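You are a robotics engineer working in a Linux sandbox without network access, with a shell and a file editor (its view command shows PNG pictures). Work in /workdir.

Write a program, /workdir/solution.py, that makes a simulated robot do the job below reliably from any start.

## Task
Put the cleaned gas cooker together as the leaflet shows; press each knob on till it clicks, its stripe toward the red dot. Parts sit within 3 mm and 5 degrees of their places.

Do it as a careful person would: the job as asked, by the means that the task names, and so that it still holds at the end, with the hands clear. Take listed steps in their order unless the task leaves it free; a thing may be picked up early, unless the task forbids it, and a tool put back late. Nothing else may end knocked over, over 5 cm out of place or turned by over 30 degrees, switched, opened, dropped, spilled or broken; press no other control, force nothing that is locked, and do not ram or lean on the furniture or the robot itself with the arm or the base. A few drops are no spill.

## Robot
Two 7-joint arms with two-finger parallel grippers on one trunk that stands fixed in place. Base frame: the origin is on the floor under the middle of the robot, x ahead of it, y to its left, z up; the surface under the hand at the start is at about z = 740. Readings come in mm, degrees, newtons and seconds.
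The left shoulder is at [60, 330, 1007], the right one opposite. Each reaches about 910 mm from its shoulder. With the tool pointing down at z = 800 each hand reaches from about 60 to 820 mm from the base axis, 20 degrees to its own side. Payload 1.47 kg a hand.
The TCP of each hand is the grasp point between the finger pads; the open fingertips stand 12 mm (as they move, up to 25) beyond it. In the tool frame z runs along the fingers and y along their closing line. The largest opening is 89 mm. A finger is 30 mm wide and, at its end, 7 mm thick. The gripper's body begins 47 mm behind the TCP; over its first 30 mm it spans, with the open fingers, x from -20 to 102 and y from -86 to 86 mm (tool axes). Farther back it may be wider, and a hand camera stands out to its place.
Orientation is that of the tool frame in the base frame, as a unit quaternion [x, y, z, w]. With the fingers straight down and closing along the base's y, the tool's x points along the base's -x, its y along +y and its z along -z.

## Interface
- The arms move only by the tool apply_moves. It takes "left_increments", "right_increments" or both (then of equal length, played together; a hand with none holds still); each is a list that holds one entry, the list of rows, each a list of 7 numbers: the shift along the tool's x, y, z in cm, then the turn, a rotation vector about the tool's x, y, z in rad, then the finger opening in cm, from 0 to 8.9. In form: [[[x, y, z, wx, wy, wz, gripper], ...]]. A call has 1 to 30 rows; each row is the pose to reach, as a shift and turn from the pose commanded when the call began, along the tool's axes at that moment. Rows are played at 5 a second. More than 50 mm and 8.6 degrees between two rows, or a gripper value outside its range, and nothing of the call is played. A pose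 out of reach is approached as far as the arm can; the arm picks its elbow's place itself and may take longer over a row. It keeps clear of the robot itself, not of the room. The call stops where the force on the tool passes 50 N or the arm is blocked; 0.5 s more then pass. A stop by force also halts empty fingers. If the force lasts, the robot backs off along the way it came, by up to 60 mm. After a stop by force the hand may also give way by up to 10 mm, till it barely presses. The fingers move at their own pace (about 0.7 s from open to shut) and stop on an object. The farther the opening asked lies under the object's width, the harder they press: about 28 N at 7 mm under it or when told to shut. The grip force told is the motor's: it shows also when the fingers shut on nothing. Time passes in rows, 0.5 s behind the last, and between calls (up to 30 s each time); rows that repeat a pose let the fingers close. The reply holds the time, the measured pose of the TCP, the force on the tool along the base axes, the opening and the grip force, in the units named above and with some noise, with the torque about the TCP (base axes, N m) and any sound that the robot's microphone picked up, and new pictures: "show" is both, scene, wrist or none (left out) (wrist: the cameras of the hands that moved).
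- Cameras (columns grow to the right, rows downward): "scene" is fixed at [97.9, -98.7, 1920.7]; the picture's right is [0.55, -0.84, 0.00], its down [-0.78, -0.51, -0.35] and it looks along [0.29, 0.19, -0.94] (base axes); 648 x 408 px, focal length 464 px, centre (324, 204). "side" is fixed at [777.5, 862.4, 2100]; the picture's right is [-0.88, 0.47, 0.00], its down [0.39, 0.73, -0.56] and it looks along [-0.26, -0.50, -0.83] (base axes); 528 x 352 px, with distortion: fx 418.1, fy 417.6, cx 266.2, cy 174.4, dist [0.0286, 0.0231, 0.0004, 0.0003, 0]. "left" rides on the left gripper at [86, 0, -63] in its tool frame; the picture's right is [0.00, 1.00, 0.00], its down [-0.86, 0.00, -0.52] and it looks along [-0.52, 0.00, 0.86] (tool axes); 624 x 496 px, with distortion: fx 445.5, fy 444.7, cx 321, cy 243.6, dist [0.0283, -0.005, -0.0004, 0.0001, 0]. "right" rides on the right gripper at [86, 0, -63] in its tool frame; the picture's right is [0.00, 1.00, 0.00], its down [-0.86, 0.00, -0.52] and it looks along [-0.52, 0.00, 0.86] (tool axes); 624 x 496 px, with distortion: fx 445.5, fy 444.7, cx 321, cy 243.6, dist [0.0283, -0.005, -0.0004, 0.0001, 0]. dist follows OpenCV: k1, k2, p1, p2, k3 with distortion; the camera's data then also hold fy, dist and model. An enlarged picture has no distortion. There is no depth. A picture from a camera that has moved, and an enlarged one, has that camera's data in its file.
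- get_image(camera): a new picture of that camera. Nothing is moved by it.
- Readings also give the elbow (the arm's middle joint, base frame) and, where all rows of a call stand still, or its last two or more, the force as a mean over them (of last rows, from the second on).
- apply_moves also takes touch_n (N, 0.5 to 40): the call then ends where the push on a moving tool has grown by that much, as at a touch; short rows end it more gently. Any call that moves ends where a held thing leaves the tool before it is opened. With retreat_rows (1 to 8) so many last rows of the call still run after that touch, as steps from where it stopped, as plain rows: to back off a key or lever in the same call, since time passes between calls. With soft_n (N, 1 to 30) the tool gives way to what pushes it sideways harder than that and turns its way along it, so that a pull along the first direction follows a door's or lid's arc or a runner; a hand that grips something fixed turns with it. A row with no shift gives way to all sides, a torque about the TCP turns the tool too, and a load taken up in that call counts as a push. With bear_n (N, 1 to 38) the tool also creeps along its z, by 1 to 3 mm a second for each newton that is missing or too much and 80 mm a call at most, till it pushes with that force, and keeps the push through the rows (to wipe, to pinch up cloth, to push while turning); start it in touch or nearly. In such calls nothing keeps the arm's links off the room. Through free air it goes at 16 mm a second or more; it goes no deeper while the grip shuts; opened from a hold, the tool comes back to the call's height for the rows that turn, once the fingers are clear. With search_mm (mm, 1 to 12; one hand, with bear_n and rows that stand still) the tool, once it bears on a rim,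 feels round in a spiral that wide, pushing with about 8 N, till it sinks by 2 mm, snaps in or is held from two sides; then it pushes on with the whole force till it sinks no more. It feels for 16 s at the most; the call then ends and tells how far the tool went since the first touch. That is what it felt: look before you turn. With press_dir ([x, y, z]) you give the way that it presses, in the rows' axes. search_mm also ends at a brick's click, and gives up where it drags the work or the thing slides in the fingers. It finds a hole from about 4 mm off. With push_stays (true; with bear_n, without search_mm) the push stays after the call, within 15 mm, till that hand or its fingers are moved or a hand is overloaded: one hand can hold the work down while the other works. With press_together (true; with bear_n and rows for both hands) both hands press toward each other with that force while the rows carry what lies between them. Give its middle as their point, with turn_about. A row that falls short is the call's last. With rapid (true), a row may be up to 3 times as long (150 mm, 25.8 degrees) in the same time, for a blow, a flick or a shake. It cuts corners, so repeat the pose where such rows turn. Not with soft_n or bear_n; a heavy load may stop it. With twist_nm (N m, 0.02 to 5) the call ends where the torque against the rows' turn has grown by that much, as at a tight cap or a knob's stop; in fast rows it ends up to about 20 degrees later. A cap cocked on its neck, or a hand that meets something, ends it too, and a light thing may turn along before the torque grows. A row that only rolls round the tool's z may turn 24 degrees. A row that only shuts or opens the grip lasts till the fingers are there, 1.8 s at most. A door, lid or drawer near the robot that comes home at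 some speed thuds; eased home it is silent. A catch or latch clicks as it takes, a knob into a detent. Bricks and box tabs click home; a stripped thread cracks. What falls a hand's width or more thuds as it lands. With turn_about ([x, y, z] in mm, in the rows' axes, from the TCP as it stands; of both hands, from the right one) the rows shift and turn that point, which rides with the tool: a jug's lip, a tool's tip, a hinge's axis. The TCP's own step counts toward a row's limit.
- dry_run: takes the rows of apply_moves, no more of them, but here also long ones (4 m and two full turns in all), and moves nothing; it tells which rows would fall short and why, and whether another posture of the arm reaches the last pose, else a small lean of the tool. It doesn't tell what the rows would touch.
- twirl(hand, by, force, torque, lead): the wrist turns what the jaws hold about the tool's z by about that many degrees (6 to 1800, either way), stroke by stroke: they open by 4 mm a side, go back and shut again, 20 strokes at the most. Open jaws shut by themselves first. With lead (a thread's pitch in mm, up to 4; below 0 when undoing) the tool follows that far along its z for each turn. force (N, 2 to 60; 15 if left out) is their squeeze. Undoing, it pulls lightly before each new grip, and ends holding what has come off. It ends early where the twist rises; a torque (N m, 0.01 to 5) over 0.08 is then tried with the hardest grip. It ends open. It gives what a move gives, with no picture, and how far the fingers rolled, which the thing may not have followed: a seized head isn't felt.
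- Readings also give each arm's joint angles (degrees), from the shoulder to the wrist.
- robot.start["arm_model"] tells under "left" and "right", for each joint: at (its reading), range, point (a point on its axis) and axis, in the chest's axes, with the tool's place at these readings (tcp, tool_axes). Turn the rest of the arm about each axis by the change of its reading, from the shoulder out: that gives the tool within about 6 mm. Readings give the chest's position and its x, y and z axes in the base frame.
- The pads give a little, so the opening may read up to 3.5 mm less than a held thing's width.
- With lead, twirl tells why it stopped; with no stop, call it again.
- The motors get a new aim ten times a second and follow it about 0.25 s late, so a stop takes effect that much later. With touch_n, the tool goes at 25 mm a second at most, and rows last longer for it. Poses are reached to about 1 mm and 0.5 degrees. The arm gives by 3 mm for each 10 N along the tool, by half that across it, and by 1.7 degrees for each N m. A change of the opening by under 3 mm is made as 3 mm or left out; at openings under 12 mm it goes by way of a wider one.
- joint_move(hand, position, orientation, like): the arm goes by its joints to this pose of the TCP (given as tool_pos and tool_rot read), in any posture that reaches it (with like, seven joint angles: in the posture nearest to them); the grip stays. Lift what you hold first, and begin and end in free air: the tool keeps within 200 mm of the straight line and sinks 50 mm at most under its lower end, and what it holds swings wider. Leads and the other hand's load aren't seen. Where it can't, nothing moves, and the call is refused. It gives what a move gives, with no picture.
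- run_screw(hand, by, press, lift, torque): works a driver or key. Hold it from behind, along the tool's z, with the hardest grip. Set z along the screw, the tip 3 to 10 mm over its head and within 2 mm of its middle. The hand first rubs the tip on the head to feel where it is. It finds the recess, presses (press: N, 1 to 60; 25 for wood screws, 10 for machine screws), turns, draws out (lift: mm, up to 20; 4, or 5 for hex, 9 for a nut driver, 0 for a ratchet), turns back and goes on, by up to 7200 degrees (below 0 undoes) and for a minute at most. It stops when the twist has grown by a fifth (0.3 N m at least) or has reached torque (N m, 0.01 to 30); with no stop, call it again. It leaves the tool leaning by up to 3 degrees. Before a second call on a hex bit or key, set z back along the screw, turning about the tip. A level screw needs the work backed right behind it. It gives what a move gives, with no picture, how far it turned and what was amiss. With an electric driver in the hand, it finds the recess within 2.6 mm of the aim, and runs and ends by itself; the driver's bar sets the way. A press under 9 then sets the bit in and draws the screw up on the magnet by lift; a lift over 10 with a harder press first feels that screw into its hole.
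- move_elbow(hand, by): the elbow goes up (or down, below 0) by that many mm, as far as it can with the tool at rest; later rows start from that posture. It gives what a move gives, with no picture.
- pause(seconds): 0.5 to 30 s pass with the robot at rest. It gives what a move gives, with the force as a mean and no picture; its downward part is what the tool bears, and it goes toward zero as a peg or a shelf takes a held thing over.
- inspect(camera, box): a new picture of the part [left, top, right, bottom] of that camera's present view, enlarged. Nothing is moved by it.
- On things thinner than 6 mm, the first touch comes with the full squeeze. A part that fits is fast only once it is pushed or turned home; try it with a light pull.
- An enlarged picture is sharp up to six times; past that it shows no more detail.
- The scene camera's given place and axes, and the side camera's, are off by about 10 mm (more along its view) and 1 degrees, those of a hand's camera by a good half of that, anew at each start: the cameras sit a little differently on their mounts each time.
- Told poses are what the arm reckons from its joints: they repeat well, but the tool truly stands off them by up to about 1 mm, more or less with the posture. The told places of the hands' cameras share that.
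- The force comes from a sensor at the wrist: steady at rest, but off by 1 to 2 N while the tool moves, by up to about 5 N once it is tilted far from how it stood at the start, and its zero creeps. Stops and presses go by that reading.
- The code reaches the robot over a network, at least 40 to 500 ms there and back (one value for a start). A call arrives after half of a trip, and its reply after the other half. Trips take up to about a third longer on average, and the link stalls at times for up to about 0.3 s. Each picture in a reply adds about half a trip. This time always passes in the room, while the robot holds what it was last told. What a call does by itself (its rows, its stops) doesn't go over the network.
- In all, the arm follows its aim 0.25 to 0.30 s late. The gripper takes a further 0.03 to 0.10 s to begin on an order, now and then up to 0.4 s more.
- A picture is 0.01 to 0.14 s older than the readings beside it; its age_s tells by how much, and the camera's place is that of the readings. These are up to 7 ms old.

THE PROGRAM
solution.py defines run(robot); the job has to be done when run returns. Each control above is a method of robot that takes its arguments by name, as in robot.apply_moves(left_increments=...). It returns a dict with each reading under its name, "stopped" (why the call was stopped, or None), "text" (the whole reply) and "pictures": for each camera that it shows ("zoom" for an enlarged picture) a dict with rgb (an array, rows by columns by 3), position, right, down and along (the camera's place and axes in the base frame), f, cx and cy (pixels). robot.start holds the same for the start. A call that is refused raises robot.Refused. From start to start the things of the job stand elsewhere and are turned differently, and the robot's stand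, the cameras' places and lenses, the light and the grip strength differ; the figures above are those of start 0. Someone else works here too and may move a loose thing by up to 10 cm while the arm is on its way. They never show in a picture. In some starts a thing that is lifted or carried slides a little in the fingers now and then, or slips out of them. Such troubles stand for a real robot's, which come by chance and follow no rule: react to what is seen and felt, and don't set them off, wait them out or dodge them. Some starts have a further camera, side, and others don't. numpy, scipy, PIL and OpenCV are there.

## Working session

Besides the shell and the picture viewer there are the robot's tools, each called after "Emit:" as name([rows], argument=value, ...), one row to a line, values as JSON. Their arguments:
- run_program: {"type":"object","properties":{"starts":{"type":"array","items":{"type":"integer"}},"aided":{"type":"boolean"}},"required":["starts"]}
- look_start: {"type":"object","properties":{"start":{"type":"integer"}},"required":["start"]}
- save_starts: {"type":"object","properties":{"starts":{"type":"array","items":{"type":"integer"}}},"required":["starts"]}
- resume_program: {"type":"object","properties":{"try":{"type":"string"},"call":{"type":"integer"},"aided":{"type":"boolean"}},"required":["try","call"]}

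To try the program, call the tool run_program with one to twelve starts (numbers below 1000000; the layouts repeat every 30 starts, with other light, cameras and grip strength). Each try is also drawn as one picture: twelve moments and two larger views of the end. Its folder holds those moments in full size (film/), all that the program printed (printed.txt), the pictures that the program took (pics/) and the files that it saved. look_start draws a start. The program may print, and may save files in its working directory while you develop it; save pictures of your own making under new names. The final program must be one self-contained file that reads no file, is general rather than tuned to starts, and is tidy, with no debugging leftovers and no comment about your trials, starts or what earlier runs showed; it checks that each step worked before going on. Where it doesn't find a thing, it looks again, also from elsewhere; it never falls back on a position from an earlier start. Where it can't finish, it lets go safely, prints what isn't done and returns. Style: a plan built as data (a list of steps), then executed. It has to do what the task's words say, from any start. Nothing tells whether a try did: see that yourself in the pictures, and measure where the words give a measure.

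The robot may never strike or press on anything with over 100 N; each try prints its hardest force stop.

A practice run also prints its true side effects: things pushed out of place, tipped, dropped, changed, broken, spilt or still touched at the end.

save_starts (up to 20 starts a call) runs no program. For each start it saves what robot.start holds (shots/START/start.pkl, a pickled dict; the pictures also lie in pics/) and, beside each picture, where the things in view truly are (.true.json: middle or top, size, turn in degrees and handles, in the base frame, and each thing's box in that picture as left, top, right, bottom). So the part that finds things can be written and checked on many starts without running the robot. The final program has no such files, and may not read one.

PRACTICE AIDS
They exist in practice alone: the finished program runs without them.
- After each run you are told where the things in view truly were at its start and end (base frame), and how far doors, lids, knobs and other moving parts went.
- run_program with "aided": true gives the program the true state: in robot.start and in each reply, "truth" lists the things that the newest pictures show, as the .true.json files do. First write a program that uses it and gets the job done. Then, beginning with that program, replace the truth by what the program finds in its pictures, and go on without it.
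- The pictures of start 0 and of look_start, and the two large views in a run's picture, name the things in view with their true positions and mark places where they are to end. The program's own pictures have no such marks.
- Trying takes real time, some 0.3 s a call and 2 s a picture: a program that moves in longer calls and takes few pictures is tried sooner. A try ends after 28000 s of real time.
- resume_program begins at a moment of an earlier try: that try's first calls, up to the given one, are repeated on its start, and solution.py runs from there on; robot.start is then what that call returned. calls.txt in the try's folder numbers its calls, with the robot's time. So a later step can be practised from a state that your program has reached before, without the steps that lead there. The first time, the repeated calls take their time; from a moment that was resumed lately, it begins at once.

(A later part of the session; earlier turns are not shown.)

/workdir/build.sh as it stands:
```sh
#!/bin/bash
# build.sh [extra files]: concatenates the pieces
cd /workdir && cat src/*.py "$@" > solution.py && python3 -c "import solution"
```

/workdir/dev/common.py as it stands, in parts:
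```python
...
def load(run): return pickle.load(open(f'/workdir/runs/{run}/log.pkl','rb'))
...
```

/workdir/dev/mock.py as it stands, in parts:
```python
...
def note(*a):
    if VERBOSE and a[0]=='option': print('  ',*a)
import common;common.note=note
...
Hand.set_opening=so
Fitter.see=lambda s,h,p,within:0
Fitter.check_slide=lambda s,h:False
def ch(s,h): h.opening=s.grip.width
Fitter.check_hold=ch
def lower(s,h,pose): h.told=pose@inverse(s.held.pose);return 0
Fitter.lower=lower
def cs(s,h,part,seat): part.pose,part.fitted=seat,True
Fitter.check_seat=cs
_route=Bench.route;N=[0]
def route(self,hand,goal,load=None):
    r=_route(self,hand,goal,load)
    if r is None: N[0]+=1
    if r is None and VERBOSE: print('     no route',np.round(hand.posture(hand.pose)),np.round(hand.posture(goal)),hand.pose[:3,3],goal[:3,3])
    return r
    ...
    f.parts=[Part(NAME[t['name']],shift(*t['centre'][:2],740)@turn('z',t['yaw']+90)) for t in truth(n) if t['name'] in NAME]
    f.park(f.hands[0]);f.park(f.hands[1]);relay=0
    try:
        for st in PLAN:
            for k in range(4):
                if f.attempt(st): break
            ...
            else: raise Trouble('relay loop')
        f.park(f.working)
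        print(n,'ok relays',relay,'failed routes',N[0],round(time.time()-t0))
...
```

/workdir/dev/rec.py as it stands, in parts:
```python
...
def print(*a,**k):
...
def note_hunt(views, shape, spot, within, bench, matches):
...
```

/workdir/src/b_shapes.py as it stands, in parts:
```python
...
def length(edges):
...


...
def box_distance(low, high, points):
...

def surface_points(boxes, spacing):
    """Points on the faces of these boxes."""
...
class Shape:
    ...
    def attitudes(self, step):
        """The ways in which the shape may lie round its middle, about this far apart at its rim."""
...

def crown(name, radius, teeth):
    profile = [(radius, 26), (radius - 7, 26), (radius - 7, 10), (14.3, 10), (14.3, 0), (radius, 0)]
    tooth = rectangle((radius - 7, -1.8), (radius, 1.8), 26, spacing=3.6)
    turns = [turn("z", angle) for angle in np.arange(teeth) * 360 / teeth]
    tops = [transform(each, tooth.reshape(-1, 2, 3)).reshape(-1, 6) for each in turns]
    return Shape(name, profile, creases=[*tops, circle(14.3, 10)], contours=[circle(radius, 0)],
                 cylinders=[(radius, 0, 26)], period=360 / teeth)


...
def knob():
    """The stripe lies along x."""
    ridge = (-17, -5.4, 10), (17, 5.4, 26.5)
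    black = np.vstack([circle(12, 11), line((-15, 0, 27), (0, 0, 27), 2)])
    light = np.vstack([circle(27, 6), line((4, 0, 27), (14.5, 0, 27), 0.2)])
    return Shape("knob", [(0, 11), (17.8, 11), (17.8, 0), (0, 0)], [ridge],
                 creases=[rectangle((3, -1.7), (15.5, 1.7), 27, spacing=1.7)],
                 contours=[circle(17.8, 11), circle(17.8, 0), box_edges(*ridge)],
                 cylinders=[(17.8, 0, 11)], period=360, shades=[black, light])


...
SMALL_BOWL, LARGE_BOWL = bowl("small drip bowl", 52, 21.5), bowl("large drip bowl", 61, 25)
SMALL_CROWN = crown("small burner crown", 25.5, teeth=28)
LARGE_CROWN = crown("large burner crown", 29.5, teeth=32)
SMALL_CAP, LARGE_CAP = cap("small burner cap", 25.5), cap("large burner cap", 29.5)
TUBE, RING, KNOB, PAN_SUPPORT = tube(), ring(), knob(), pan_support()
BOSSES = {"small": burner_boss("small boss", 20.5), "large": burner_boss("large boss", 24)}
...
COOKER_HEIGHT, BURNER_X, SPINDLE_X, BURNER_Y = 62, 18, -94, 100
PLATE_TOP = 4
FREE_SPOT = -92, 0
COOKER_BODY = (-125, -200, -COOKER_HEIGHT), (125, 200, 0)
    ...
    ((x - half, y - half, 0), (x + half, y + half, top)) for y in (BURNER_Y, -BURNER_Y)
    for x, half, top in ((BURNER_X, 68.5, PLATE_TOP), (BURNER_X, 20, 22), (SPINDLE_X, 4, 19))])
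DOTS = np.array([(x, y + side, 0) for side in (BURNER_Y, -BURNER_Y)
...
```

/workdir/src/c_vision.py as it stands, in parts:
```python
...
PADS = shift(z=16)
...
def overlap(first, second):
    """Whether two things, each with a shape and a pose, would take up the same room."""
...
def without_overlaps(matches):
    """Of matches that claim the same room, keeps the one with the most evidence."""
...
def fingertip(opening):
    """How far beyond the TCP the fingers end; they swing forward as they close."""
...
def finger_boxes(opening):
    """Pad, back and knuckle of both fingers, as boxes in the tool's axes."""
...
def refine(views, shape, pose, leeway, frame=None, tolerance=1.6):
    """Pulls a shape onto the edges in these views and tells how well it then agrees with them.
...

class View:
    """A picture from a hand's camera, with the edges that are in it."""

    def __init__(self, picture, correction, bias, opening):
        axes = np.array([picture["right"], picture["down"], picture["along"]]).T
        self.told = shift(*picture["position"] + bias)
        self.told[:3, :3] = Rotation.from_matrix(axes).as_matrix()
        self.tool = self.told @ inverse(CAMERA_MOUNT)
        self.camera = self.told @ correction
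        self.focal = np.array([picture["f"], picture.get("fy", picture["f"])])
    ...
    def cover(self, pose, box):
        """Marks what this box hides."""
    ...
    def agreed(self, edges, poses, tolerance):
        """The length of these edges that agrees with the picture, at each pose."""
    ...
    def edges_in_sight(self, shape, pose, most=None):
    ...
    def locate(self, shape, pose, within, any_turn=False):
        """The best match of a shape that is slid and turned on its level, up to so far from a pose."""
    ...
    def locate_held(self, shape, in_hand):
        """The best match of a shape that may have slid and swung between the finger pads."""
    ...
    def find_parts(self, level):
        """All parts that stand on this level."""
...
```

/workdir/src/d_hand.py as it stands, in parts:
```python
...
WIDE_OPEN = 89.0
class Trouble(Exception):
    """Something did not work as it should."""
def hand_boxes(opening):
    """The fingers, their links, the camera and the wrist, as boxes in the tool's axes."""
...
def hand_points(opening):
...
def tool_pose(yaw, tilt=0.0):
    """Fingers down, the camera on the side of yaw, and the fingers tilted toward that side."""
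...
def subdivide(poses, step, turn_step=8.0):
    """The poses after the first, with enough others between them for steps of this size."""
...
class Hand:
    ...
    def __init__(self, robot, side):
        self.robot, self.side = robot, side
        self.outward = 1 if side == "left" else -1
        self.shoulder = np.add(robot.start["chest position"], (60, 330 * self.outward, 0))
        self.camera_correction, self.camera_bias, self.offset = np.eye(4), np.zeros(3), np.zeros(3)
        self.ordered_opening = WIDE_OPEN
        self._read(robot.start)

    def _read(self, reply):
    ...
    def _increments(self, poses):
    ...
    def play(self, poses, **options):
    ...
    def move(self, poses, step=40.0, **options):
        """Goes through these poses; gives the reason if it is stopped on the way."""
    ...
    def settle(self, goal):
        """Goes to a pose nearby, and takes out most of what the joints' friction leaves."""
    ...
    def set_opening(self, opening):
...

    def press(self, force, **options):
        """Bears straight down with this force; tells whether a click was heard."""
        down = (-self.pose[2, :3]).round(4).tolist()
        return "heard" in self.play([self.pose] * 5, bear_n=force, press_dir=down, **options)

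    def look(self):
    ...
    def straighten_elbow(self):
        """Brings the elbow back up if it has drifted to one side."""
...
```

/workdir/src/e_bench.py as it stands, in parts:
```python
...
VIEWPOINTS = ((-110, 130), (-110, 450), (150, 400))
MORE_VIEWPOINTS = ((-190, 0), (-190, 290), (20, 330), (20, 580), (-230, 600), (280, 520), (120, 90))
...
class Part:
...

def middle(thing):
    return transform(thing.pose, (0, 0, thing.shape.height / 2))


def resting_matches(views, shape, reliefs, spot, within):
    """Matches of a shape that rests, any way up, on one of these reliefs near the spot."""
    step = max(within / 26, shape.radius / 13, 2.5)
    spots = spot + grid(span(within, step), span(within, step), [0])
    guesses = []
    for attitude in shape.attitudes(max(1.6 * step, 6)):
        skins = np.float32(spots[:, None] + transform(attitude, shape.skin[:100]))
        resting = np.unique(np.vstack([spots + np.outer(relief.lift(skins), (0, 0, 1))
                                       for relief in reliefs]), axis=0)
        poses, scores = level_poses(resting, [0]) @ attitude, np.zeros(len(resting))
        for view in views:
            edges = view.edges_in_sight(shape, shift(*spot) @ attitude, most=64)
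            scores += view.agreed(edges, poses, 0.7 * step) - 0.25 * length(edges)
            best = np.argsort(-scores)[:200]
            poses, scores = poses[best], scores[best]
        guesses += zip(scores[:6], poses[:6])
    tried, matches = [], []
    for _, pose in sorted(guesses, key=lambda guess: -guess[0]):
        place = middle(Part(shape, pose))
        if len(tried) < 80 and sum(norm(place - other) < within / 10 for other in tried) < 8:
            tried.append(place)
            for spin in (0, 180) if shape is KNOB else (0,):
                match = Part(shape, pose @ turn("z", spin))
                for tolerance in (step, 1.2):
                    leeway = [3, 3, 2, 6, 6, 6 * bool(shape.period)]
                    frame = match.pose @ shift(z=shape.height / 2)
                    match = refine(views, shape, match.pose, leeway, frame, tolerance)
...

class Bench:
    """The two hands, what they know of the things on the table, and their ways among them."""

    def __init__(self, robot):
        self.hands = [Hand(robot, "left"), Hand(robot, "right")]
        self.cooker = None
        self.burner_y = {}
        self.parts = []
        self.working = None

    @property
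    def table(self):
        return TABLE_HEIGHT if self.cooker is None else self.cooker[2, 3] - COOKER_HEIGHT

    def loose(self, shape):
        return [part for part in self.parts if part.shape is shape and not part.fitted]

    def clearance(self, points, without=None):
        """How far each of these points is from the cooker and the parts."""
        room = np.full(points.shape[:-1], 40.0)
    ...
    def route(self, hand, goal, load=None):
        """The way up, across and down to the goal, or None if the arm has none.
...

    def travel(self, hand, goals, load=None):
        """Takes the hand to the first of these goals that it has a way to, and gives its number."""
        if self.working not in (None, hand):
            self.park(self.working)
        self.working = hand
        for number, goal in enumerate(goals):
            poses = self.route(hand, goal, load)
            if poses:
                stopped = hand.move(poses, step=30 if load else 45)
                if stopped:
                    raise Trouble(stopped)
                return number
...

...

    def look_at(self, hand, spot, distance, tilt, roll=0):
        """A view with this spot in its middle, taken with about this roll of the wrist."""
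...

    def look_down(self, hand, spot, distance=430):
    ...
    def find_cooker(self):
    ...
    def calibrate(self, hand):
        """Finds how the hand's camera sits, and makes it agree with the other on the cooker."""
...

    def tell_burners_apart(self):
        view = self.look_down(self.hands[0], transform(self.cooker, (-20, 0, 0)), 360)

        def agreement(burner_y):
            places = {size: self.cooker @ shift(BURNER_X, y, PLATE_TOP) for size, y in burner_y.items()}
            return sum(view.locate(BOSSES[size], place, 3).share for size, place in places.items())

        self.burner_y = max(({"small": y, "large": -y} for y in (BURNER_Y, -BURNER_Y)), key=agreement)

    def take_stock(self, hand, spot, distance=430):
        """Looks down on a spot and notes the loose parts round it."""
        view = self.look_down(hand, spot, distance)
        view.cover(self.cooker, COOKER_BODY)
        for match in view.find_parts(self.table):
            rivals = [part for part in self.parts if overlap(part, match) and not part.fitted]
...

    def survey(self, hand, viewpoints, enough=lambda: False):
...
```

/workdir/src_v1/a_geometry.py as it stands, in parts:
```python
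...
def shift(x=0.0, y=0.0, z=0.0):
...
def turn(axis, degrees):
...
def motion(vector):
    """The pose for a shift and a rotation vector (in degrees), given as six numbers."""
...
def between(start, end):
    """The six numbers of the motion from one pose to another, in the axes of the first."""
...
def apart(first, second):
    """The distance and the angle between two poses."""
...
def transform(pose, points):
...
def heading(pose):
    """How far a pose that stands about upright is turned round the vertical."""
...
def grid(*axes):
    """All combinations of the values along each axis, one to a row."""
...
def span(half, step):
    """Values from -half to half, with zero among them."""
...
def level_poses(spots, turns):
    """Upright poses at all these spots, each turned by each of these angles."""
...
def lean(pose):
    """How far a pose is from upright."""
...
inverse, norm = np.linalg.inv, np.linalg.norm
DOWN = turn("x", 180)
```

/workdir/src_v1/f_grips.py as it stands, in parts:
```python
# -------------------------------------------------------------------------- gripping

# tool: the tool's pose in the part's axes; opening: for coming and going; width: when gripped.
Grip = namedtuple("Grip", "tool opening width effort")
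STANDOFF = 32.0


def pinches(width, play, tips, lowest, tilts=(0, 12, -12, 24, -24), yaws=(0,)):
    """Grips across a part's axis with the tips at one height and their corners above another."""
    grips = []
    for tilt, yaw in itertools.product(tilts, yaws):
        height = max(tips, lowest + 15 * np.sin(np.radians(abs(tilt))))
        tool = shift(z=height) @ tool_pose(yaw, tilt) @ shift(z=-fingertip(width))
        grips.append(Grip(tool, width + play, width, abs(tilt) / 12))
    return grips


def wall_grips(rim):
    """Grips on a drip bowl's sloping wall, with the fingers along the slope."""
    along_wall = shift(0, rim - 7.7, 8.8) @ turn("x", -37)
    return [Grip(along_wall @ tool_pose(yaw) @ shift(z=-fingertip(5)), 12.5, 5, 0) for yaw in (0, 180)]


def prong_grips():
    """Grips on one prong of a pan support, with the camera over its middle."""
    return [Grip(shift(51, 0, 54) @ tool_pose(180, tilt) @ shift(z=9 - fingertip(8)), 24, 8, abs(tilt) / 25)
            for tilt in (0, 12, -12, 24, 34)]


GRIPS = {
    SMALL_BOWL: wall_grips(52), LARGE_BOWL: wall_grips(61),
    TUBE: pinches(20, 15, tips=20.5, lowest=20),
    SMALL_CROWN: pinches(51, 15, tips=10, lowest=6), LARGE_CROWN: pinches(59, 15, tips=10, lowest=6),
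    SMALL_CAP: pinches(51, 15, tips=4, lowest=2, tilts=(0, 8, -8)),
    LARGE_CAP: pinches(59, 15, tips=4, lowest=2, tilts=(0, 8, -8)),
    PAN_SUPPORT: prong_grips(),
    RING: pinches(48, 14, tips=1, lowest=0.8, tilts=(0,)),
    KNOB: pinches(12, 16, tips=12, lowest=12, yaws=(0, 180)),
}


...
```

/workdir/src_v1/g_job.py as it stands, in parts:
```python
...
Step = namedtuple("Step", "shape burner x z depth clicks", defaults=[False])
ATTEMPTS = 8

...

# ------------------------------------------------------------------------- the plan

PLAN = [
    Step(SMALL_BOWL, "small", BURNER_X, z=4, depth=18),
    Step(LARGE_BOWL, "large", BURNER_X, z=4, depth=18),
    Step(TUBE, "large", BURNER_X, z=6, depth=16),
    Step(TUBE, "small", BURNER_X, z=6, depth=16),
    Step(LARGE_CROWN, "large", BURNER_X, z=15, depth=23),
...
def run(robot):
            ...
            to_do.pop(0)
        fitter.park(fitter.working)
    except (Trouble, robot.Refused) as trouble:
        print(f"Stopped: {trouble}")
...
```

```bash
cd /workdir && python3 - <<'E'
def sub(f,a,b):
    s=open(f).read(); assert s.count(a)==1,(f,a,s.count(a)); open(f,'w').write(s.replace(a,b))
def rep(f,start,end,new):
    s=open(f).read();a=s.index(start);b=s.index(end,a) if end else len(s);open(f,'w').write(s[:a]+new+s[b:])
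f='src/b_shapes.py'
sub(f,'''def crown(name, radius, teeth):
    profile = [(radius, 26), (radius - 7, 26), (radius - 7, 10), (14.3, 10), (14.3, 0), (radius, 0)]
''','''def crown(name, radius, teeth):
    profile = [(radius, 26), (radius - 7, 26), (radius - 7, 10), (14.3, 10), (14.3, 7),
               (radius - 4.5, 7), (radius - 4.5, 0), (radius, 0)]
''')
sub(f,'''[(0, 11), (17.8, 11), (17.8, 0), (0, 0)], [ridge],''','''[(0, 11), (17.8, 11), (17.8, 0), (5, 0), (5, 10), (0, 10)], [ridge],''')
sub(f,'''((BURNER_X, 68.5, PLATE_TOP), (BURNER_X, 20, 22), (SPINDLE_X, 4, 19))''','''((BURNER_X, 68.5, PLATE_TOP), (SPINDLE_X, 4, 19))''')

f='src/c_vision.py'
sub(f,'''class View:
''','''def middle(thing):
    return transform(thing.pose, (0, 0, thing.shape.height / 2))


def matches_any_way_up(views, shape, places, step):
    """Matches of a shape whose middle is at one of the places that go with its attitude."""
    guesses = []
    for attitude in shape.attitudes(max(1.6 * step, 6)):
        poses = level_poses(places(attitude), [0]) @ attitude
        scores = np.zeros(len(poses))
        for view in views:
            edges = view.edges_in_sight(shape, poses.mean(0), most=64)
            scores += view.agreed(edges, poses, 0.7 * step) - 0.25 * length(edges)
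            best = np.argsort(-scores)[:150]
            poses, scores = poses[best], scores[best]
        guesses += zip(scores[:5], poses[:5])
    matches, tried = [], []
    for _, pose in sorted(guesses, key=lambda guess: -guess[0]):
        frame = pose @ shift(z=shape.height / 2)
        if len(tried) < 60 and sum(norm(frame[:3, 3] - other) < 2 * step for other in tried) < 12:
            tried.append(frame[:3, 3])
            for spin in (0, 180) if shape is KNOB else (0,):
                leeway = [3, 3, 3, 6, 6, 6 * bool(shape.period)]
                rough = refine(views, shape, pose @ turn("z", spin), leeway, frame, step)
                matches.append(refine(views, shape, rough.pose, leeway, frame))
    return matches


class View:
''')
f='src/e_bench.py'
rep(f,'def middle(','class Bench:','')
sub(f,'''        self.working = None

    @property''','''
    @property''')
rep(f,'    def travel(','    def look_at(','''    def go(self, hand, goals, load=None):
        """Takes the hand to the first of these goals that it has a way to, and gives its number."""
        for number, goal in enumerate(goals):
            poses = self.route(hand, goal, load)
            if poses:
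                hand.parked = False
                stopped = hand.move(poses, step=30 if load else 45)
                if stopped:
                    raise Trouble(stopped)
                return number
        raise Trouble(f"the {hand.side} hand found no way to its goal")

    def travel(self, hand, goals, load=None):
        """Like go, once the other hand is out of the way."""
        self.park(self.other(hand))
        return self.go(hand, goals, load)

    def park(self, hand):
        if not hand.parked:
            spot = hand.shoulder + (230, 270 * hand.outward, 70)
            self.go(hand, [shift(*spot) @ tool_pose(yaw * hand.outward) for yaw in (50, 0, 100)])
            hand.straighten_elbow()
            hand.parked = True

''')
sub(f,'''    def loose(self, shape):''','''    def other(self, hand):
        return self.hands[hand is self.hands[0]]

    def loose(self, shape):''')
rep(f,'    def tell_burners_apart(','    def take_stock(','''    def tell_burners_apart(self):
        view = self.look_down(self.hands[0], transform(self.cooker, (-20, 0, 0)), 360)

        def bosses(burner_y):
            return [Part(BOSSES[size], self.cooker @ shift(BURNER_X, y, PLATE_TOP), fitted=True)
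                    for size, y in burner_y.items()]

        def agreement(burner_y):
            return sum(view.locate(boss.shape, boss.pose, 3).share for boss in bosses(burner_y))

        self.burner_y = max(({"small": y, "large": -y} for y in (BURNER_Y, -BURNER_Y)), key=agreement)
        self.parts += bosses(self.burner_y)

''')
rep(f,'    def take_stock(',None,'''    def survey(self, hand, viewpoint):
        """Looks down on a spot and notes the loose parts that stand round it."""
        x, y = viewpoint
        with contextlib.suppress(Trouble):
            view = self.look_down(hand, transform(self.cooker, (x, y * hand.outward, 0)))
            view.cover(self.cooker, COOKER_BODY)
            for match in view.find_parts(self.table):
                rivals = [part for part in self.parts if overlap(part, match) and not part.fitted]
                if all(match.evidence > part.evidence for part in rivals):
                    self.parts = [part for part in self.parts if part not in rivals]
                    self.parts.append(Part(match.shape, match.pose, match.evidence))

    def get_to_know(self, shapes):
        """Finds the cooker, calibrates both cameras and looks for a part of each of these shapes."""
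        self.park(self.hands[1])
        self.hands[0].straighten_elbow()
        self.find_cooker()
        for hand in self.hands:
            self.calibrate(hand)
            if not self.burner_y:
                self.tell_burners_apart()
            for viewpoint in VIEWPOINTS:
                self.survey(hand, viewpoint)
        for hand, viewpoint in itertools.product(self.hands[::-1], MORE_VIEWPOINTS):
            if any(len(self.loose(shape)) < shapes.count(shape) for shape in shapes):
                self.survey(hand, viewpoint)

    def possible(self, views, matches):
        """The matches that don't reach into a thing which is still there, the best first."""
        there = [part for part in self.parts
                 if part.fitted or any(overlap(part, match) for match in matches)
                 and refine(views, part.shape, part.pose, [2, 2, 0, 0, 0, 0]).share > 0.35]
        relief = self.relief(-3, there)
        return without_overlaps(match for match in matches if match.share > 0.3
                                and relief.lift(transform(match.pose, match.shape.skin)) < 4)

    def scan(self, hand, shape, spot):
        """Likely matches of a part that rests, any way up, on whatever there is round a spot."""
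        views = [self.look_at(hand, spot, 330, 15, roll) for roll in (-70, 70)]
        step = max(5, shape.radius / 13)
        spots = spot + grid(span(130, step), span(130, step), [0])
        reliefs = self.relief(-3), self.relief(-3, [part for part in self.parts if part.fitted])

        def resting_places(attitude):
            skins = np.float32(spots[:, None] + transform(attitude, shape.skin[:100]))
            places = [spots + np.outer(relief.lift(skins), (0, 0, 1)) for relief in reliefs]
            return np.unique(np.vstack(places), axis=0)

        matches = matches_any_way_up(views, shape, resting_places, step)
        note_hunt(views, shape, spot, 'scan', self, matches)
        return self.possible(views, matches)

    def examine(self, hand, rough):
        """Looks closely, from two sides, at what may be a part; gives its match if it is one."""
        shape, spot = rough.shape, middle(rough)
        views = [self.look_at(hand, spot, 140 + 1.5 * shape.radius, 5, roll) for roll in (70, -70)]
        step = max(2.5, shape.radius / 20)
        places = spot + grid(span(7.5, step), span(7.5, step), span(10, step))
        matches = matches_any_way_up(views, shape, lambda attitude: places, step)
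        note_hunt(views, shape, spot, 'examine', self, matches)
        return next((match for match in self.possible(views, matches) if match.share > 0.45), None)

    def find_again(self, shape, last_seen):
        """Looks for a part where it was last seen, then farther and farther off, and notes it."""
        others = transform(self.cooker, grid((-200, 20, 240), np.arange(-550, 551, 220), [0]))
        for x, y, _ in [last_seen, *sorted(others, key=lambda other: norm(other - last_seen))]:
            spot = np.array([x, y, self.table + 30])
            hand = min(self.hands, key=lambda hand: norm(spot - hand.shoulder) + 90 * hand.parked)
            with contextlib.suppress(Trouble):
                for rough in self.scan(hand, shape, spot)[:3]:
                    match = self.examine(hand, rough)
                    if match:
                        self.parts.append(Part(shape, match.pose))
                        return True
        return False


''')
sub('src/d_hand.py','''        self.ordered_opening = WIDE_OPEN
''','''        self.ordered_opening, self.parked = WIDE_OPEN, False
''')

open('src/f_grips.py','w').write('''# -------------------------------------------------------------------------- gripping

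# tool: the tool's pose in the part's axes; opening: for coming and going; width: when gripped.
Grip = namedtuple("Grip", "tool opening width drawback", defaults=[0.0])
STANDOFF = 32.0


def pinches(width, tips, lowest, tilts=(0, 12, -12, 24, -24), yaws=(0,), drawback=0.0):
    """Grips from above, with the tips at one height and their corners above another."""
    grips = []
    for tilt, yaw in itertools.product(tilts, yaws):
        height = max(tips, lowest + 15 * np.sin(np.radians(abs(tilt))))
        tool = shift(z=height) @ tool_pose(yaw, tilt) @ shift(z=-fingertip(width))
        grips.append(Grip(tool, width + 15, width, drawback))
    return grips


def wall_grips(rim):
    """Grips on a drip bowl's sloping wall, with the fingers along the slope."""
    along_wall = shift(0, rim - 7.7, 8.8) @ turn("x", -37)
    return [Grip(along_wall @ tool_pose(yaw) @ shift(z=-fingertip(5)), 12.5, 5) for yaw in (0, 180)]


def prong_grips():
    """Grips on one prong of a pan support, with the camera over its middle."""
    return [Grip(shift(51, 0, 54) @ tool_pose(180, tilt) @ shift(z=9 - fingertip(8)), 24, 8)
            for tilt in (0, 12, -12, 24, 34)]


def tipped_grips(shape, width, z, yaws=(0,)):
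    """Grips from the side or from below, across the place where the part is so wide at height z."""
    grips, fingers = [], surface_points(finger_boxes(width + 1), 2)
    for tilt, yaw, beyond in itertools.product(range(45, 316, 15), yaws, (8, 4.2)):
        for aside in (0, 8, -8, 11, -11):
            tool = shift(z=z) @ tool_pose(yaw, tilt) @ shift(aside, 0, beyond - fingertip(width))
            if shape.distance(transform(tool, fingers)).min() > 0.2:
                grips.append(Grip(tool, width + 13, width, (8 - beyond) / 3))
                break
    return grips


GRIPS = {
    SMALL_BOWL: wall_grips(52), LARGE_BOWL: wall_grips(61),
    TUBE: pinches(20, tips=20.5, lowest=20),
    SMALL_CROWN: pinches(51, tips=10, lowest=6), LARGE_CROWN: pinches(59, tips=10, lowest=6),
    SMALL_CAP: pinches(51, 4, 2, tilts=(0, 8, -8)) + pinches(51, 8, 5, (0, 12, -12), drawback=4),
    LARGE_CAP: pinches(59, 4, 2, tilts=(0, 8, -8)) + pinches(59, 8, 5, (0, 12, -12), drawback=4),
    PAN_SUPPORT: prong_grips(),
    RING: pinches(48, tips=1, lowest=0.8, tilts=(0,)),
    KNOB: pinches(12, tips=12, lowest=12, yaws=(0, 180)),
}
# The width and height at which a part is taken if it has tipped over, and the turns to try.
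WAISTS = {TUBE: (17, 7), SMALL_CROWN: (51, 13), LARGE_CROWN: (59, 13), SMALL_CAP: (51, 9.5),
          LARGE_CAP: (59, 9.5), RING: (48, 2.8), KNOB: (35.6, 5.5, range(0, 360, 30))}


def same_poses(shape, pose):
    """The poses in which the shape stands just as it does in this one."""
    return [pose @ turn("z", angle) for angle in np.arange(0, 359, shape.period or 12)]


def backed_off(tool, distance=STANDOFF):
    return tool @ shift(z=-distance)


def between_pads(grip, in_hand):
    """The pose in the tool's axes nearest to this one that the shut fingers allow."""
    slide = between(PADS, in_hand @ grip.tool @ PADS) * (1, 0, 1, 0, 1, 0)
    return PADS @ motion(slide) @ inverse(grip.tool @ PADS)


def gap_between_hands(opening, other_pose, other_opening):
    """How near a hand comes to the other, whose pose is given in the first one's axes."""
    points = transform(other_pose, np.vstack([surface_points(finger_boxes(other_opening), 5),
                                              hand_points(other_opening)]))
    return min(box_distance(low, high, points).min() for low, high in hand_boxes(opening))


''')

f='src/g_job.py'
rep(f,'ATTEMPTS = 8','# ------------------------------------------------------------------------- the plan','''ATTEMPTS = 12


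def sits(shape, pose, seat):
    """Whether a part in this pose is in its seat."""
    x, y, z = pose[:3, 3] - seat[:3, 3]
    turned = min(abs(heading(inverse(each) @ pose)) for each in same_poses(shape, seat))
    return np.hypot(x, y) < 2.5 and z < 2.5 and lean(pose) < 4 and (turned < 5 or shape.period < 90)


class Fitter(Bench):
    """Fetches parts and fits them to the cooker."""

    def __init__(self, robot):
        super().__init__(robot)
        self.holder, self.held, self.grip, self.taken_from = None, None, None, None
        self.last_seen, self.failed_grips, self.clicked = None, [], False

    def seat(self, step):
        return self.cooker @ shift(step.x, self.burner_y[step.burner], step.z)

    def ranked(self, hand, shape, pose, grip, picking=None):
        """The ways of holding a part in this pose with this grip, as (cost, the part's pose)."""
        ways = []
        for turned in same_poses(shape, pose):
            tool = turned @ grip.tool
            slant = lean(tool @ DOWN)
            strain = slant > 55 or max(map(hand.strain, (tool, backed_off(tool), shift(z=70) @ tool)))
            if strain >= 1:
                continue
            points = np.array([transform(each, hand_points(grip.opening))
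                               for each in (tool, backed_off(tool))])
            gaps = self.clearance(points, without=picking)
            shut = transform(tool, surface_points(finger_boxes(grip.width), 6))
            if gaps.min() > -0.5 and points[..., 2].min() > self.table - 1.2 and (
                    picking is None or self.clearance(shut, without=picking).min() > 0.3):
                crowding = (np.maximum(1 - gaps / 16, 0) ** 3).sum() / 5
                ways.append((2 * strain + slant / 25 + crowding + self.nearness_to_leaflet(points), turned))
        return sorted(ways, key=lambda way: way[0])

    def nearness_to_leaflet(self, points):
        x, y, _ = transform(inverse(self.cooker), points).reshape(-1, 3).T
        return max(0, np.minimum(x - 170, 310 - np.abs(y)).max()) / 20

    def best_option(self, parts, grips, goal=None):
        """The best hand, part and grip for taking one of these parts, to the goal if one is given."""
        options = []
        for hand, part, grip in itertools.product(self.hands, parts, grips):
            picks = self.ranked(hand, part.shape, part.pose, grip, picking=part)
            if not picks:
                continue
            failures = sum(hand is other and apart(grip.tool, tool) < (0.1, 0.1)
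                           for other, tool in self.failed_grips)
            cost = picks[0][0] + grip.drawback + 2 * failures
            if goal is not None:
                with self.set_aside(part):
                    places = self.ranked(hand, part.shape, goal, grip)
                if not places:
                    continue
                cost += places[0][0] + norm(part.pose[:3, 3] - goal[:3, 3]) / 150
            options.append((cost, (hand, part, grip)))
        return min(options, key=lambda option: option[0])[1] if options else None

    @contextlib.contextmanager
    def set_aside(self, part):
        self.parts.remove(part)
        yield
        self.parts.append(part)

    def lose(self, part, why):
        self.parts.remove(part)
        self.last_seen = middle(part)
        raise Trouble(why)

    def see(self, hand, part, within):
        """Takes a close look at a loose part and corrects its pose; gives how far off it was."""
        match = hand.look().locate(part.shape, part.pose, within)
        note('see', part.shape.name, match, part.pose)
        if match.share < 0.35:
            self.lose(part, "it is not where it was seen")
        off, part.pose = apart(part.pose, match.pose)[0], match.pose
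        return off

    def close_in(self, hand, tool):
        """Takes the open fingers down round a part; tells whether they got there."""
        hand.settle(backed_off(tool))
        return not hand.move([tool], step=4, touch_n=4) or apart(hand.pose, tool)[0] < 2.2

    def take_hold(self, hand, part, grip):
        hand.set_opening(max(0, grip.width - 20))
        note('gripped', hand.opening, between(inverse(grip.tool), inverse(hand.pose) @ part.pose))
        if abs(hand.opening - grip.width) > 3.5:
            return False
        self.holder, self.grip = hand, grip
        self.held = Part(part.shape, between_pads(grip, inverse(hand.pose) @ part.pose))
        return True

    def pick(self, hand, part, grip):
        self.failed_grips.append((hand, grip.tool))
        poses = [pose for _, pose in self.ranked(hand, part.shape, part.pose, grip, part)][:8]
        hand.set_opening(grip.opening)
        part.pose = poses[self.travel(hand, [backed_off(pose @ grip.tool) for pose in poses])]
        try:
            self.see(hand, part, within=16)
            if not self.close_in(hand, part.pose @ grip.tool):
                self.lose(part, "the fingers met something on their way down")
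            if self.see(hand, part, within=5) > 2.5:
                raise Trouble("it has been moved")
            if not self.take_hold(hand, part, grip):
                self.lose(part, "it did not come between the fingers")
        except Trouble:
            hand.withdraw(grip.opening)
            raise
        self.failed_grips.pop()
        self.parts.remove(part)
        self.taken_from = part.pose

    def check_hold(self):
        if abs(self.holder.opening - self.grip.width) > 3.5:
            raise Trouble("it has slipped from the fingers")

    def check_slide(self):
        """Looks at the held part and notes it if it has slid; tells whether it had."""
        hand, held = self.holder, self.held
        match = hand.look().locate_held(held.shape, held.pose)
        note('held', held.shape.name, match, hand.pose @ held.pose)
        self.check_hold()
        in_hand = between_pads(self.grip, inverse(hand.pose) @ match.pose)
        distance, angle = apart(held.pose, in_hand)
        slid = match.share > 0.35 and max(distance, held.shape.radius * np.radians(angle)) > 2.2
        if slid:
            held.pose = in_hand
        return slid

    def bring(self, pose, depth):
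        """Carries the held part to just above this pose, and lines it up; gives the pose as turned."""
        def tool_above(target, height):
            return shift(z=depth + height) @ target @ inverse(self.held.pose)

        poses = [turned for _, turned in self.ranked(self.holder, self.held.shape, pose, self.grip)][:12]
        pose = poses[self.travel(self.holder, [tool_above(each, 18) for each in poses], self.held)]
        for _ in range(3):
            if not self.check_slide():
                break
            self.holder.settle(tool_above(pose, 18))
        self.holder.settle(tool_above(pose, 6))
        return pose

    def height_over(self, pose):
        return (self.holder.pose @ self.held.pose - pose)[2, 3]

    def lower(self, pose):
        """Lowers the held part till it touches; gives how far above the pose it then is."""
        hand = self.holder
        hand.move([shift(z=-4 - self.height_over(pose)) @ hand.pose], step=2, touch_n=4)
        note('lowered', between(pose, hand.pose @ self.held.pose), hand.last[hand.side + '_wrist_force'])
        self.check_hold()
        return self.height_over(pose)

    def insert(self, step):
        """Puts the held part in its seat, feeling for the way in if it catches on a rim."""
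        hand, on_rim = self.holder, min(step.depth - 2, 5)
        for _ in range(3):
            seat = self.bring(self.seat(step), step.depth)
            if self.lower(seat) > on_rim:
                self.check_slide()
            if self.height_over(seat) > on_rim:
                hand.press(8, search_mm=4)
                note('searched', between(seat, hand.pose @ self.held.pose), hand.last['text'][-130:])
                self.check_slide()
            if self.height_over(seat) < on_rim:
                self.clicked = step.clicks and (hand.press(20) or hand.press(28))
                note('in', between(seat, hand.pose @ self.held.pose), hand.last.get('heard'))
                if self.clicked == step.clicks:
                    return seat
        raise Trouble("it did not go into its place")

    def let_go(self):
        """Opens the fingers and draws them back; gives the part as it was left."""
        hand = self.holder
        part = Part(self.held.shape, hand.pose @ self.held.pose)
        self.parts.append(part)
        self.holder = None
        hand.withdraw(self.grip.opening)
        return part

    def set_down(self, pose):
        pose = self.bring(pose, 0)
        self.lower(pose)
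        self.let_go().pose = pose

    def check_seat(self, hand, part, seat):
        view = hand.look()
        match = view.locate(part.shape, seat, 4)
        note('seat0', part.shape.name, match, seat)
        match = refine([view], part.shape, match.pose, [1, 1, 1, 3, 3, 3 * bool(part.shape.period)])
        note('seat1', part.shape.name, match, seat)
        if match.share < 0.4 or not sits(part.shape, match.pose, seat):
            self.lose(part, "it may not sit right")
        part.pose, part.fitted = seat, True

    def meetings(self, giver, taker, grip):
        """Poses of the giver over the free spot, each with a turn of the part that suits the taker."""
        held, relief, ways = self.held, self.relief(15), []
        spins = [turned for turned in same_poses(held.shape, np.eye(4)) if gap_between_hands(
            self.grip.width, held.pose @ turned @ grip.tool, grip.opening) > 2]
        for slant, roll in itertools.product(range(20, 91, 10), range(0, 360, 20)):
            tool = turn("x", -slant * giver.outward) @ tool_pose(roll)
            tool = shift(*transform(self.cooker, (*FREE_SPOT, 0))) @ tool @ shift(*-middle(held))
            for spin in spins:
                tools = tool, tool @ held.pose @ spin @ grip.tool
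                if tools[1][1, 2] * giver.outward > 0 and lean(tools[1] @ DOWN) < 100:
                    lift = 16 + max(relief.lift(transform(each, hand_points(60))) for each in tools)
                    raised = [shift(z=lift) @ each for each in tools]
                    cost = (lift / 40 + max(lean(each @ DOWN) for each in tools) / 30
                            + giver.strain(raised[0]) + taker.strain(raised[1]))
                    ways.append((cost, raised, spin))
        ways.sort(key=lambda way: way[0])
        return ((raised, spin) for _, raised, spin in ways[:30])

    def hand_over(self):
        """Has the other hand take the held part by its top."""
        giver, taker, givers_grip = self.holder, self.other(self.holder), self.grip
        shape, grip = self.held.shape, GRIPS[self.held.shape][0]
        taker.set_opening(grip.opening)
        for (offer, reach), spin in self.meetings(giver, taker, grip):
            if self.route(giver, offer, self.held) and self.route(taker, backed_off(reach, 90)):
                break
        else:
            raise Trouble("the hands have no way to meet")
        self.go(giver, [offer], self.held)
        self.check_slide()
        part = Part(shape, giver.pose @ self.held.pose @ spin)
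        note('meeting', giver.pose, part.pose @ grip.tool, giver.joints)
        try:
            self.go(taker, [backed_off(part.pose @ grip.tool, 90)])
            taker.settle(backed_off(part.pose @ grip.tool))
            match = refine([taker.look()], shape, part.pose, [2, 2, 2, 2, 2, 0], part.pose, 3)
            note('offered', shape.name, match, part.pose, taker.joints)
            part.pose = match.pose if match.share > 0.35 else part.pose
            if not (self.close_in(taker, part.pose @ grip.tool) and self.take_hold(taker, part, grip)):
                raise Trouble("the other hand did not get hold of it")
            self.taken_from = self.cooker @ shift(*FREE_SPOT)
        finally:
            empty = self.other(self.holder)
            empty.withdraw((givers_grip if empty is giver else grip).opening, 90)

    def attempt(self, step):
        """Fits a part, or brings it nearer to that; tells whether it is fitted."""
        parts, seat, half_way = self.loose(step.shape), self.seat(step), self.cooker @ shift(*FREE_SPOT)
        for part in parts:
            if sits(part.shape, part.pose, seat) and self.clicked == step.clicks:
                part.fitted = True
                return True
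        if option := self.best_option(parts, GRIPS[step.shape], seat):
            note('direct', step.shape.name, option[0].side, option[1].pose[:3, 3], lean(option[2].tool @ DOWN))
            self.pick(*option)
            seat = self.insert(step)
            self.check_seat(option[0], self.let_go(), seat)
            return True
        if option := self.best_option(parts, GRIPS[step.shape], half_way):
            note('relay', step.shape.name, option[0].side, option[1].pose[:3, 3], lean(option[2].tool @ DOWN))
            self.pick(*option)
        elif step.shape in WAISTS and (
                option := self.best_option(parts, tipped_grips(step.shape, *WAISTS[step.shape]))):
            note('tipped', step.shape.name, option[0].side, option[1].pose[:3, 3], lean(option[2].tool @ DOWN))
            self.pick(*option)
            self.hand_over()
        else:
            self.lose(parts[0], "no hand can get hold of it")
        self.set_down(half_way)
        return False

    def empty_hands(self):
        """Puts back what is still held, or notes where it slipped out."""
        if self.holder:
            with contextlib.suppress(Trouble):
                self.check_hold()
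                self.set_down(self.taken_from)
        if self.holder:
            with contextlib.suppress(Trouble):
                self.check_hold()
                self.lower(shift(z=self.table))
            part = self.let_go()
            self.parts.remove(part)
            self.last_seen = middle(part)
            note('DROP', part.shape.name, self.last_seen)

    def fit(self, step):
        """Carries out one step; tells whether it worked."""
        self.last_seen, self.failed_grips, self.clicked = None, [], False
        for _ in range(ATTEMPTS):
            if self.last_seen is not None or not self.loose(step.shape):
                spot = self.cooker[:3, 3] if self.last_seen is None else self.last_seen
                if not self.find_again(step.shape, spot):
                    print(f"{step.shape.name}: it was not found")
                    return False
                self.last_seen = None
            try:
                if self.attempt(step):
                    return True
            except Trouble as trouble:
                print(f"{step.shape.name}: {trouble}")
                self.empty_hands()
        return False


''')
sub(f,'''        fitter.park(fitter.working)
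''','''        for hand in fitter.hands:
            fitter.park(hand)
''')
sub('src/d_hand.py','''    def press(self''','''    def withdraw(self, opening, distance=32):
        """Opens the fingers and draws them straight back."""
        self.set_opening(opening)
        self.move([self.pose @ shift(z=-distance)], step=8)

    def press(self''')
E
cat > dev/inject.py <<'E'

# ---- practice only: lets go of the part at a random moment of a carry
INJECT = dict(p=0.45, only=None, most=1)
_rng = np.random.default_rng(int(__import__('time').time()))
_count = {}
_go = Bench.go
def _go_drop(self, hand, goals, load=None):
    if load is None or _rng.random() > INJECT['p'] or (INJECT['only'] and load.shape.name.split()[-1] not in INJECT['only']) or _count.get(STEP[0], 0) >= INJECT['most']:
        return _go(self, hand, goals, load)
    _count[STEP[0]] = _count.get(STEP[0], 0) + 1
    for goal in goals:
        poses = self.route(hand, goal, load)
        if poses: break
    rows = subdivide([hand.pose, *poses], 30)
    k = int(_rng.integers(2, max(3, len(rows))))
    rows = rows[:k + 2]
    if len(rows) > 30:
        hand.play(rows[:-30]); rows = rows[-30:]
    inc = hand._increments(rows)
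    for row in list(inc.values())[0][0][-2:]: row[6] = (self.grip.width + 6) / 10
    hand._read(hand.robot.apply_moves(**inc))
    hand.opening = -10
    raise Trouble('let go on purpose')
Bench.go = _go_drop
STEP = [None]
_fit = Fitter.fit
def _fit2(self, step):
    STEP[0] = step
    return _fit(self, step)
Fitter.fit = _fit2
E
cat > dev/short.py <<'E'

# ---- practice only: a short search, and on with the next step
_find_again = Bench.find_again
def _short(self, shape, last_seen):
    n = [0]; scan = self.scan
    def limited(*a):
        n[0] += 1
        if n[0] > 3: raise Trouble('enough')
        return scan(*a)
    self.scan = limited
    try: return _find_again(self, shape, last_seen)
    finally: del self.scan
Bench.find_again = _short
ATTEMPTS = 6
def run(robot):
    fitter = Fitter(robot)
    fitter.get_to_know([step.shape for step in PLAN])
    failed = set()
    for step in PLAN:
        if step.x == BURNER_X and step.shape is not PAN_SUPPORT and (step.burner, step.x) in failed or step.x == SPINDLE_X and (step.burner, step.x) in failed: continue
        if not fitter.fit(step):
            print('Not done', step.shape.name, step.burner); failed.add((step.burner, step.x))
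    for hand in fitter.hands: fitter.park(hand)
E
python3 - <<'E'
s=open('/workdir/dev/mock.py').read()
a=s.index('Fitter.see=');b=s.index('_route=')
s=s[:a]+'''Fitter.see=lambda s,h,p,within:0
Fitter.check_slide=lambda s:False
Fitter.check_hold=lambda s:None
_th=Fitter.take_hold
def th(s,h,part,grip):
    h.set_opening=lambda o:setattr(h,'opening',grip.width)
    r=_th(s,h,part,grip);del h.set_opening;return r
Fitter.take_hold=th
def lower(s,pose): s.holder.told=pose@inverse(s.held.pose);return 0
Fitter.lower=lower
def cs(s,h,part,seat): part.pose,part.fitted=seat,True
Fitter.check_seat=cs
'''+s[b:]
s=s.replace("a[0]=='option'","a[0] in ('direct','relay','tipped')").replace("f.park(f.working)","f.park(f.hands[0]);f.park(f.hands[1])").replace("            for k in range(4):","            f.clicked=False\n            for k in range(4):")
s=s.replace("    f.park(f.hands[0]);f.park(f.hands[1]);relay","    f.parts+=[Part(BOSSES[k],f.cooker@shift(18,y,4),fitted=True) for k,y in f.burner_y.items()]\n    f.park(f.hands[0]);f.park(f.hands[1]);relay")
open('/workdir/dev/mock.py','w').write(s)
E
cd dev && time python3 mock.py "[0,3]" v; python3 -c "
from common import *
for s in WAISTS:
    t=time.time();g=tipped_grips(s,*WAISTS[s]);print(s.name,len(g),time.time()-t)"
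```

```text
   direct small drip bowl left [495. 347. 740.] 37.00000000000003
   direct large drip bowl right [ 420. -262.  740.] 36.99999999999998
   direct mixing tube right [ 348. -127.  740.] 0.0
   direct mixing tube left [382. 255. 740.] 0.0
   direct large burner crown left [478. 570. 740.] 0.0
   direct small burner crown right [ 542. -425.  740.] 12.000000000000018
   direct small burner cap right [ 381. -400.  740.] 8.000000000000027
   direct large burner cap left [391. 613. 740.] 0.0
   direct pan support left [738. 374. 740.] 0.0
   direct pan support right [ 702. -338.  740.] 0.0
   direct knob ring left [370. -68. 740.] 0.0
   direct knob ring right [371. 144. 740.] 0.0
   direct knob right [374.  80. 740.] 0.0
   direct knob right [368.  -5. 740.] 0.0
0 ok relays 0 failed routes 0 10
   direct small drip bowl left [491. 355. 740.] 37.00000000000003
   direct large drip bowl right [ 541. -255.  740.] 36.99999999999998
   direct mixing tube right [444. 242. 740.] 12.000000000000018
   direct mixing tube right [ 555. -423.  740.] 23.999999999999975
   direct large burner crown left [489. 506. 740.] 12.000000000000018
   direct small burner crown right [ 488. -490.  740.] 23.999999999999975
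   relay small burner cap right [ 640. -409.  740.] 0.0
   direct small burner cap left [563.  50. 802.] 0.0
   direct large burner cap left [586. 529. 740.] 8.000000000000027
   direct pan support left [707. 377. 740.] 0.0
   direct pan support right [ 783. -308.  740.] 0.0
   direct knob ring left [472. -64. 740.] 0.0
   direct knob ring left [450. 187. 740.] 0.0
   direct knob left [453.  94. 740.] 0.0
   direct knob left [450.  31. 740.] 0.0
3 ok relays 1 failed routes 0 11
mixing tube 28 0.07339024543762207
small burner crown 38 0.021355152130126953
large burner crown 38 0.021074771881103516
small burner cap 38 0.02129983901977539
large burner cap 38 0.022318363189697266
knob ring 38 0.0408170223236084
knob 456 0.5409257411956787
real	0m21.582s
user	0m21.458s
sys	0m0.156s
```

```bash
cd /workdir && ./build.sh dev/short.py dev/inject.py dev/rec.py
```

```text
(no output)
```

Emit:
run_program(starts=[1,2], aided=true)

```text
start 1: the program ran to its end; ended at 1656 s after 701 calls; force stops 0; side effects: none; picture: runs/015_start1/film.png
truly, at the start (base frame, mm): small drip bowl middle [554.0, 423.0, 747.0], turned -124.0 degrees; brass mixing tube middle [433.0, 307.0, 756.0], turned 22.0 degrees; small burner crown middle [637.0, -416.0, 753.0], turned 170.0 degrees; small burner cap middle [416.0, -394.0, 748.0], turned -57.0 degrees; pan support middle [790.0, 427.0, 770.0], turned 104.0 degrees; chrome knob ring middle [412.0, 226.0, 744.0], turned -92.0 degrees; large drip bowl middle [465.0, -199.0, 747.0], turned -63.0 degrees; brass mixing tube middle [427.0, -80.0, 756.0], turned 105.0 degrees; large burner crown middle [553.0, 562.0, 753.0], turned -83.0 degrees; large burner cap middle [434.0, 555.0, 748.0], turned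 -64.0 degrees; pan support middle [753.0, -242.0, 770.0], turned -23.0 degrees; chrome knob ring middle [411.0, -13.0, 744.0], turned -85.0 degrees; gas knob middle [414.0, 146.0, 753.0], turned -174.0 degrees; gas knob middle [440.0, 90.0, 753.0], turned 1.0 degrees; two-ring gas cooker middle [605.0, 100.0, 782.0], turned -90.0 degrees
truly, at the end (base frame, mm): small drip bowl middle [624.0, 200.0, 813.0], turned -149.0 degrees; brass mixing tube middle [624.0, 200.0, 824.0], turned 9.0 degrees; small burner crown middle [623.0, 200.0, 830.0], turned -142.0 degrees; small burner cap middle [623.0, 200.0, 844.0], turned 34.0 degrees; pan support middle [623.0, 200.0, 832.0], turned 90.0 degrees; chrome knob ring middle [473.0, 218.0, 764.0], turned -99.0 degrees; large drip bowl middle [622.0, 0.0, 813.0], turned -50.0 degrees; brass mixing tube middle [623.0, 0.0, 824.0], turned 92.0 degrees; large burner crown middle [624.0, 0.0, 830.0], turned -146.0 degrees; large burner cap middle [624.0, 1.0, 844.0], turned -128.0 degrees; pan support middle [624.0, -1.0, 832.0], turned 0.0 degrees; chrome knob ring middle [511.0, 0.0, 806.0], turned 35.0 degrees; gas knob middle [511.0, 0.0, 824.0], turned -90.0 degrees; gas knob middle [453.0, 59.0, 753.0], turned 154.0 degrees
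small drip bowl: let go on purpose
mixing tube: let go on purpose
small burner cap: it has been moved
small burner cap: let go on purpose
large burner cap: let go on purpose
large burner cap: it may not sit right
pan support: let go on purpose
knob ring: let go on purpose
knob ring: it is not where it was seen
knob ring: no hand can get hold of it
knob ring: it is not where it was seen
knob ring: it is not where it was seen
knob ring: no hand can get hold of it
Not done knob ring small
knob: let go on purpose
cpu 592 pictures 162

start 2: the program ran to its end; ended at 1419 s after 629 calls; force stops 0; side effects: none; picture: runs/015_start2/film.png
truly, at the start (base frame, mm): small drip bowl middle [469.0, 323.0, 747.0], turned 97.0 degrees; brass mixing tube middle [356.0, -65.0, 756.0], turned -86.0 degrees; small burner crown middle [516.0, -486.0, 753.0], turned -92.0 degrees; small burner cap middle [412.0, -413.0, 748.0], turned -151.0 degrees; pan support middle [657.0, 394.0, 770.0], turned -116.0 degrees; chrome knob ring middle [352.0, 217.0, 744.0], turned 142.0 degrees; large drip bowl middle [403.0, -267.0, 747.0], turned 96.0 degrees; brass mixing tube middle [376.0, -131.0, 756.0], turned 125.0 degrees; large burner crown middle [488.0, 491.0, 753.0], turned -24.0 degrees; large burner cap middle [357.0, 584.0, 748.0], turned 132.0 degrees; pan support middle [626.0, -342.0, 770.0], turned -163.0 degrees; chrome knob ring middle [342.0, -10.0, 744.0], turned -3.0 degrees; gas knob middle [320.0, 76.0, 753.0], turned -79.0 degrees; gas knob middle [380.0, 71.0, 753.0], turned -128.0 degrees; two-ring gas cooker middle [555.0, 50.0, 782.0], turned -90.0 degrees
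truly, at the end (base frame, mm): small drip bowl middle [572.0, 150.0, 813.0], turned 31.0 degrees; brass mixing tube middle [573.0, 150.0, 824.0], turned -53.0 degrees; small burner crown middle [574.0, 150.0, 830.0], turned -39.0 degrees; small burner cap middle [574.0, 150.0, 844.0], turned -90.0 degrees; pan support middle [572.0, 150.0, 832.0], turned -90.0 degrees; chrome knob ring middle [461.0, 150.0, 806.0], turned -91.0 degrees; large drip bowl middle [573.0, -49.0, 813.0], turned 119.0 degrees; brass mixing tube middle [413.0, -10.0, 753.0], turned 74.0 degrees; large burner crown middle [488.0, 491.0, 753.0], turned -24.0 degrees; large burner cap middle [357.0, 584.0, 748.0], turned 132.0 degrees; pan support middle [572.0, -51.0, 832.0], turned 180.0 degrees; chrome knob ring middle [460.0, -50.0, 806.0], turned 161.0 degrees; gas knob middle [461.0, -50.0, 824.0], turned -90.0 degrees; gas knob middle [461.0, 150.0, 824.0], turned -90.0 degrees
small drip bowl: it is not where it was seen
DRY right [ 291. -602. 1078.] [348. 365. 794.] [-49. 356. 318.  -0.] [ 76. 640. -16.  44.] [-32.1, -24.8, -13.7, 121.9, -5.9, 82.2, 5.9] 38 right hand would fall short: row 16, 17, 18, 19 (row 16: the arm would meet the other arm; short by 7.0 mm and 1.0 degrees; no clear posture reaches the last pose from here; it does with the tool turned by [2.0, 13.0, 6.0] degrees about the base axes)
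small drip bowl: let go on purpose
mixing tube: let go on purpose
mixing tube: no hand can get hold of it
mixing tube: it was not found
Not done mixing tube large
knob ring: let go on purpose
knob ring: let go on purpose
knob: let go on purpose
knob: it did not go into its place
knob: it is not where it was seen
cpu 360 pictures 130
```

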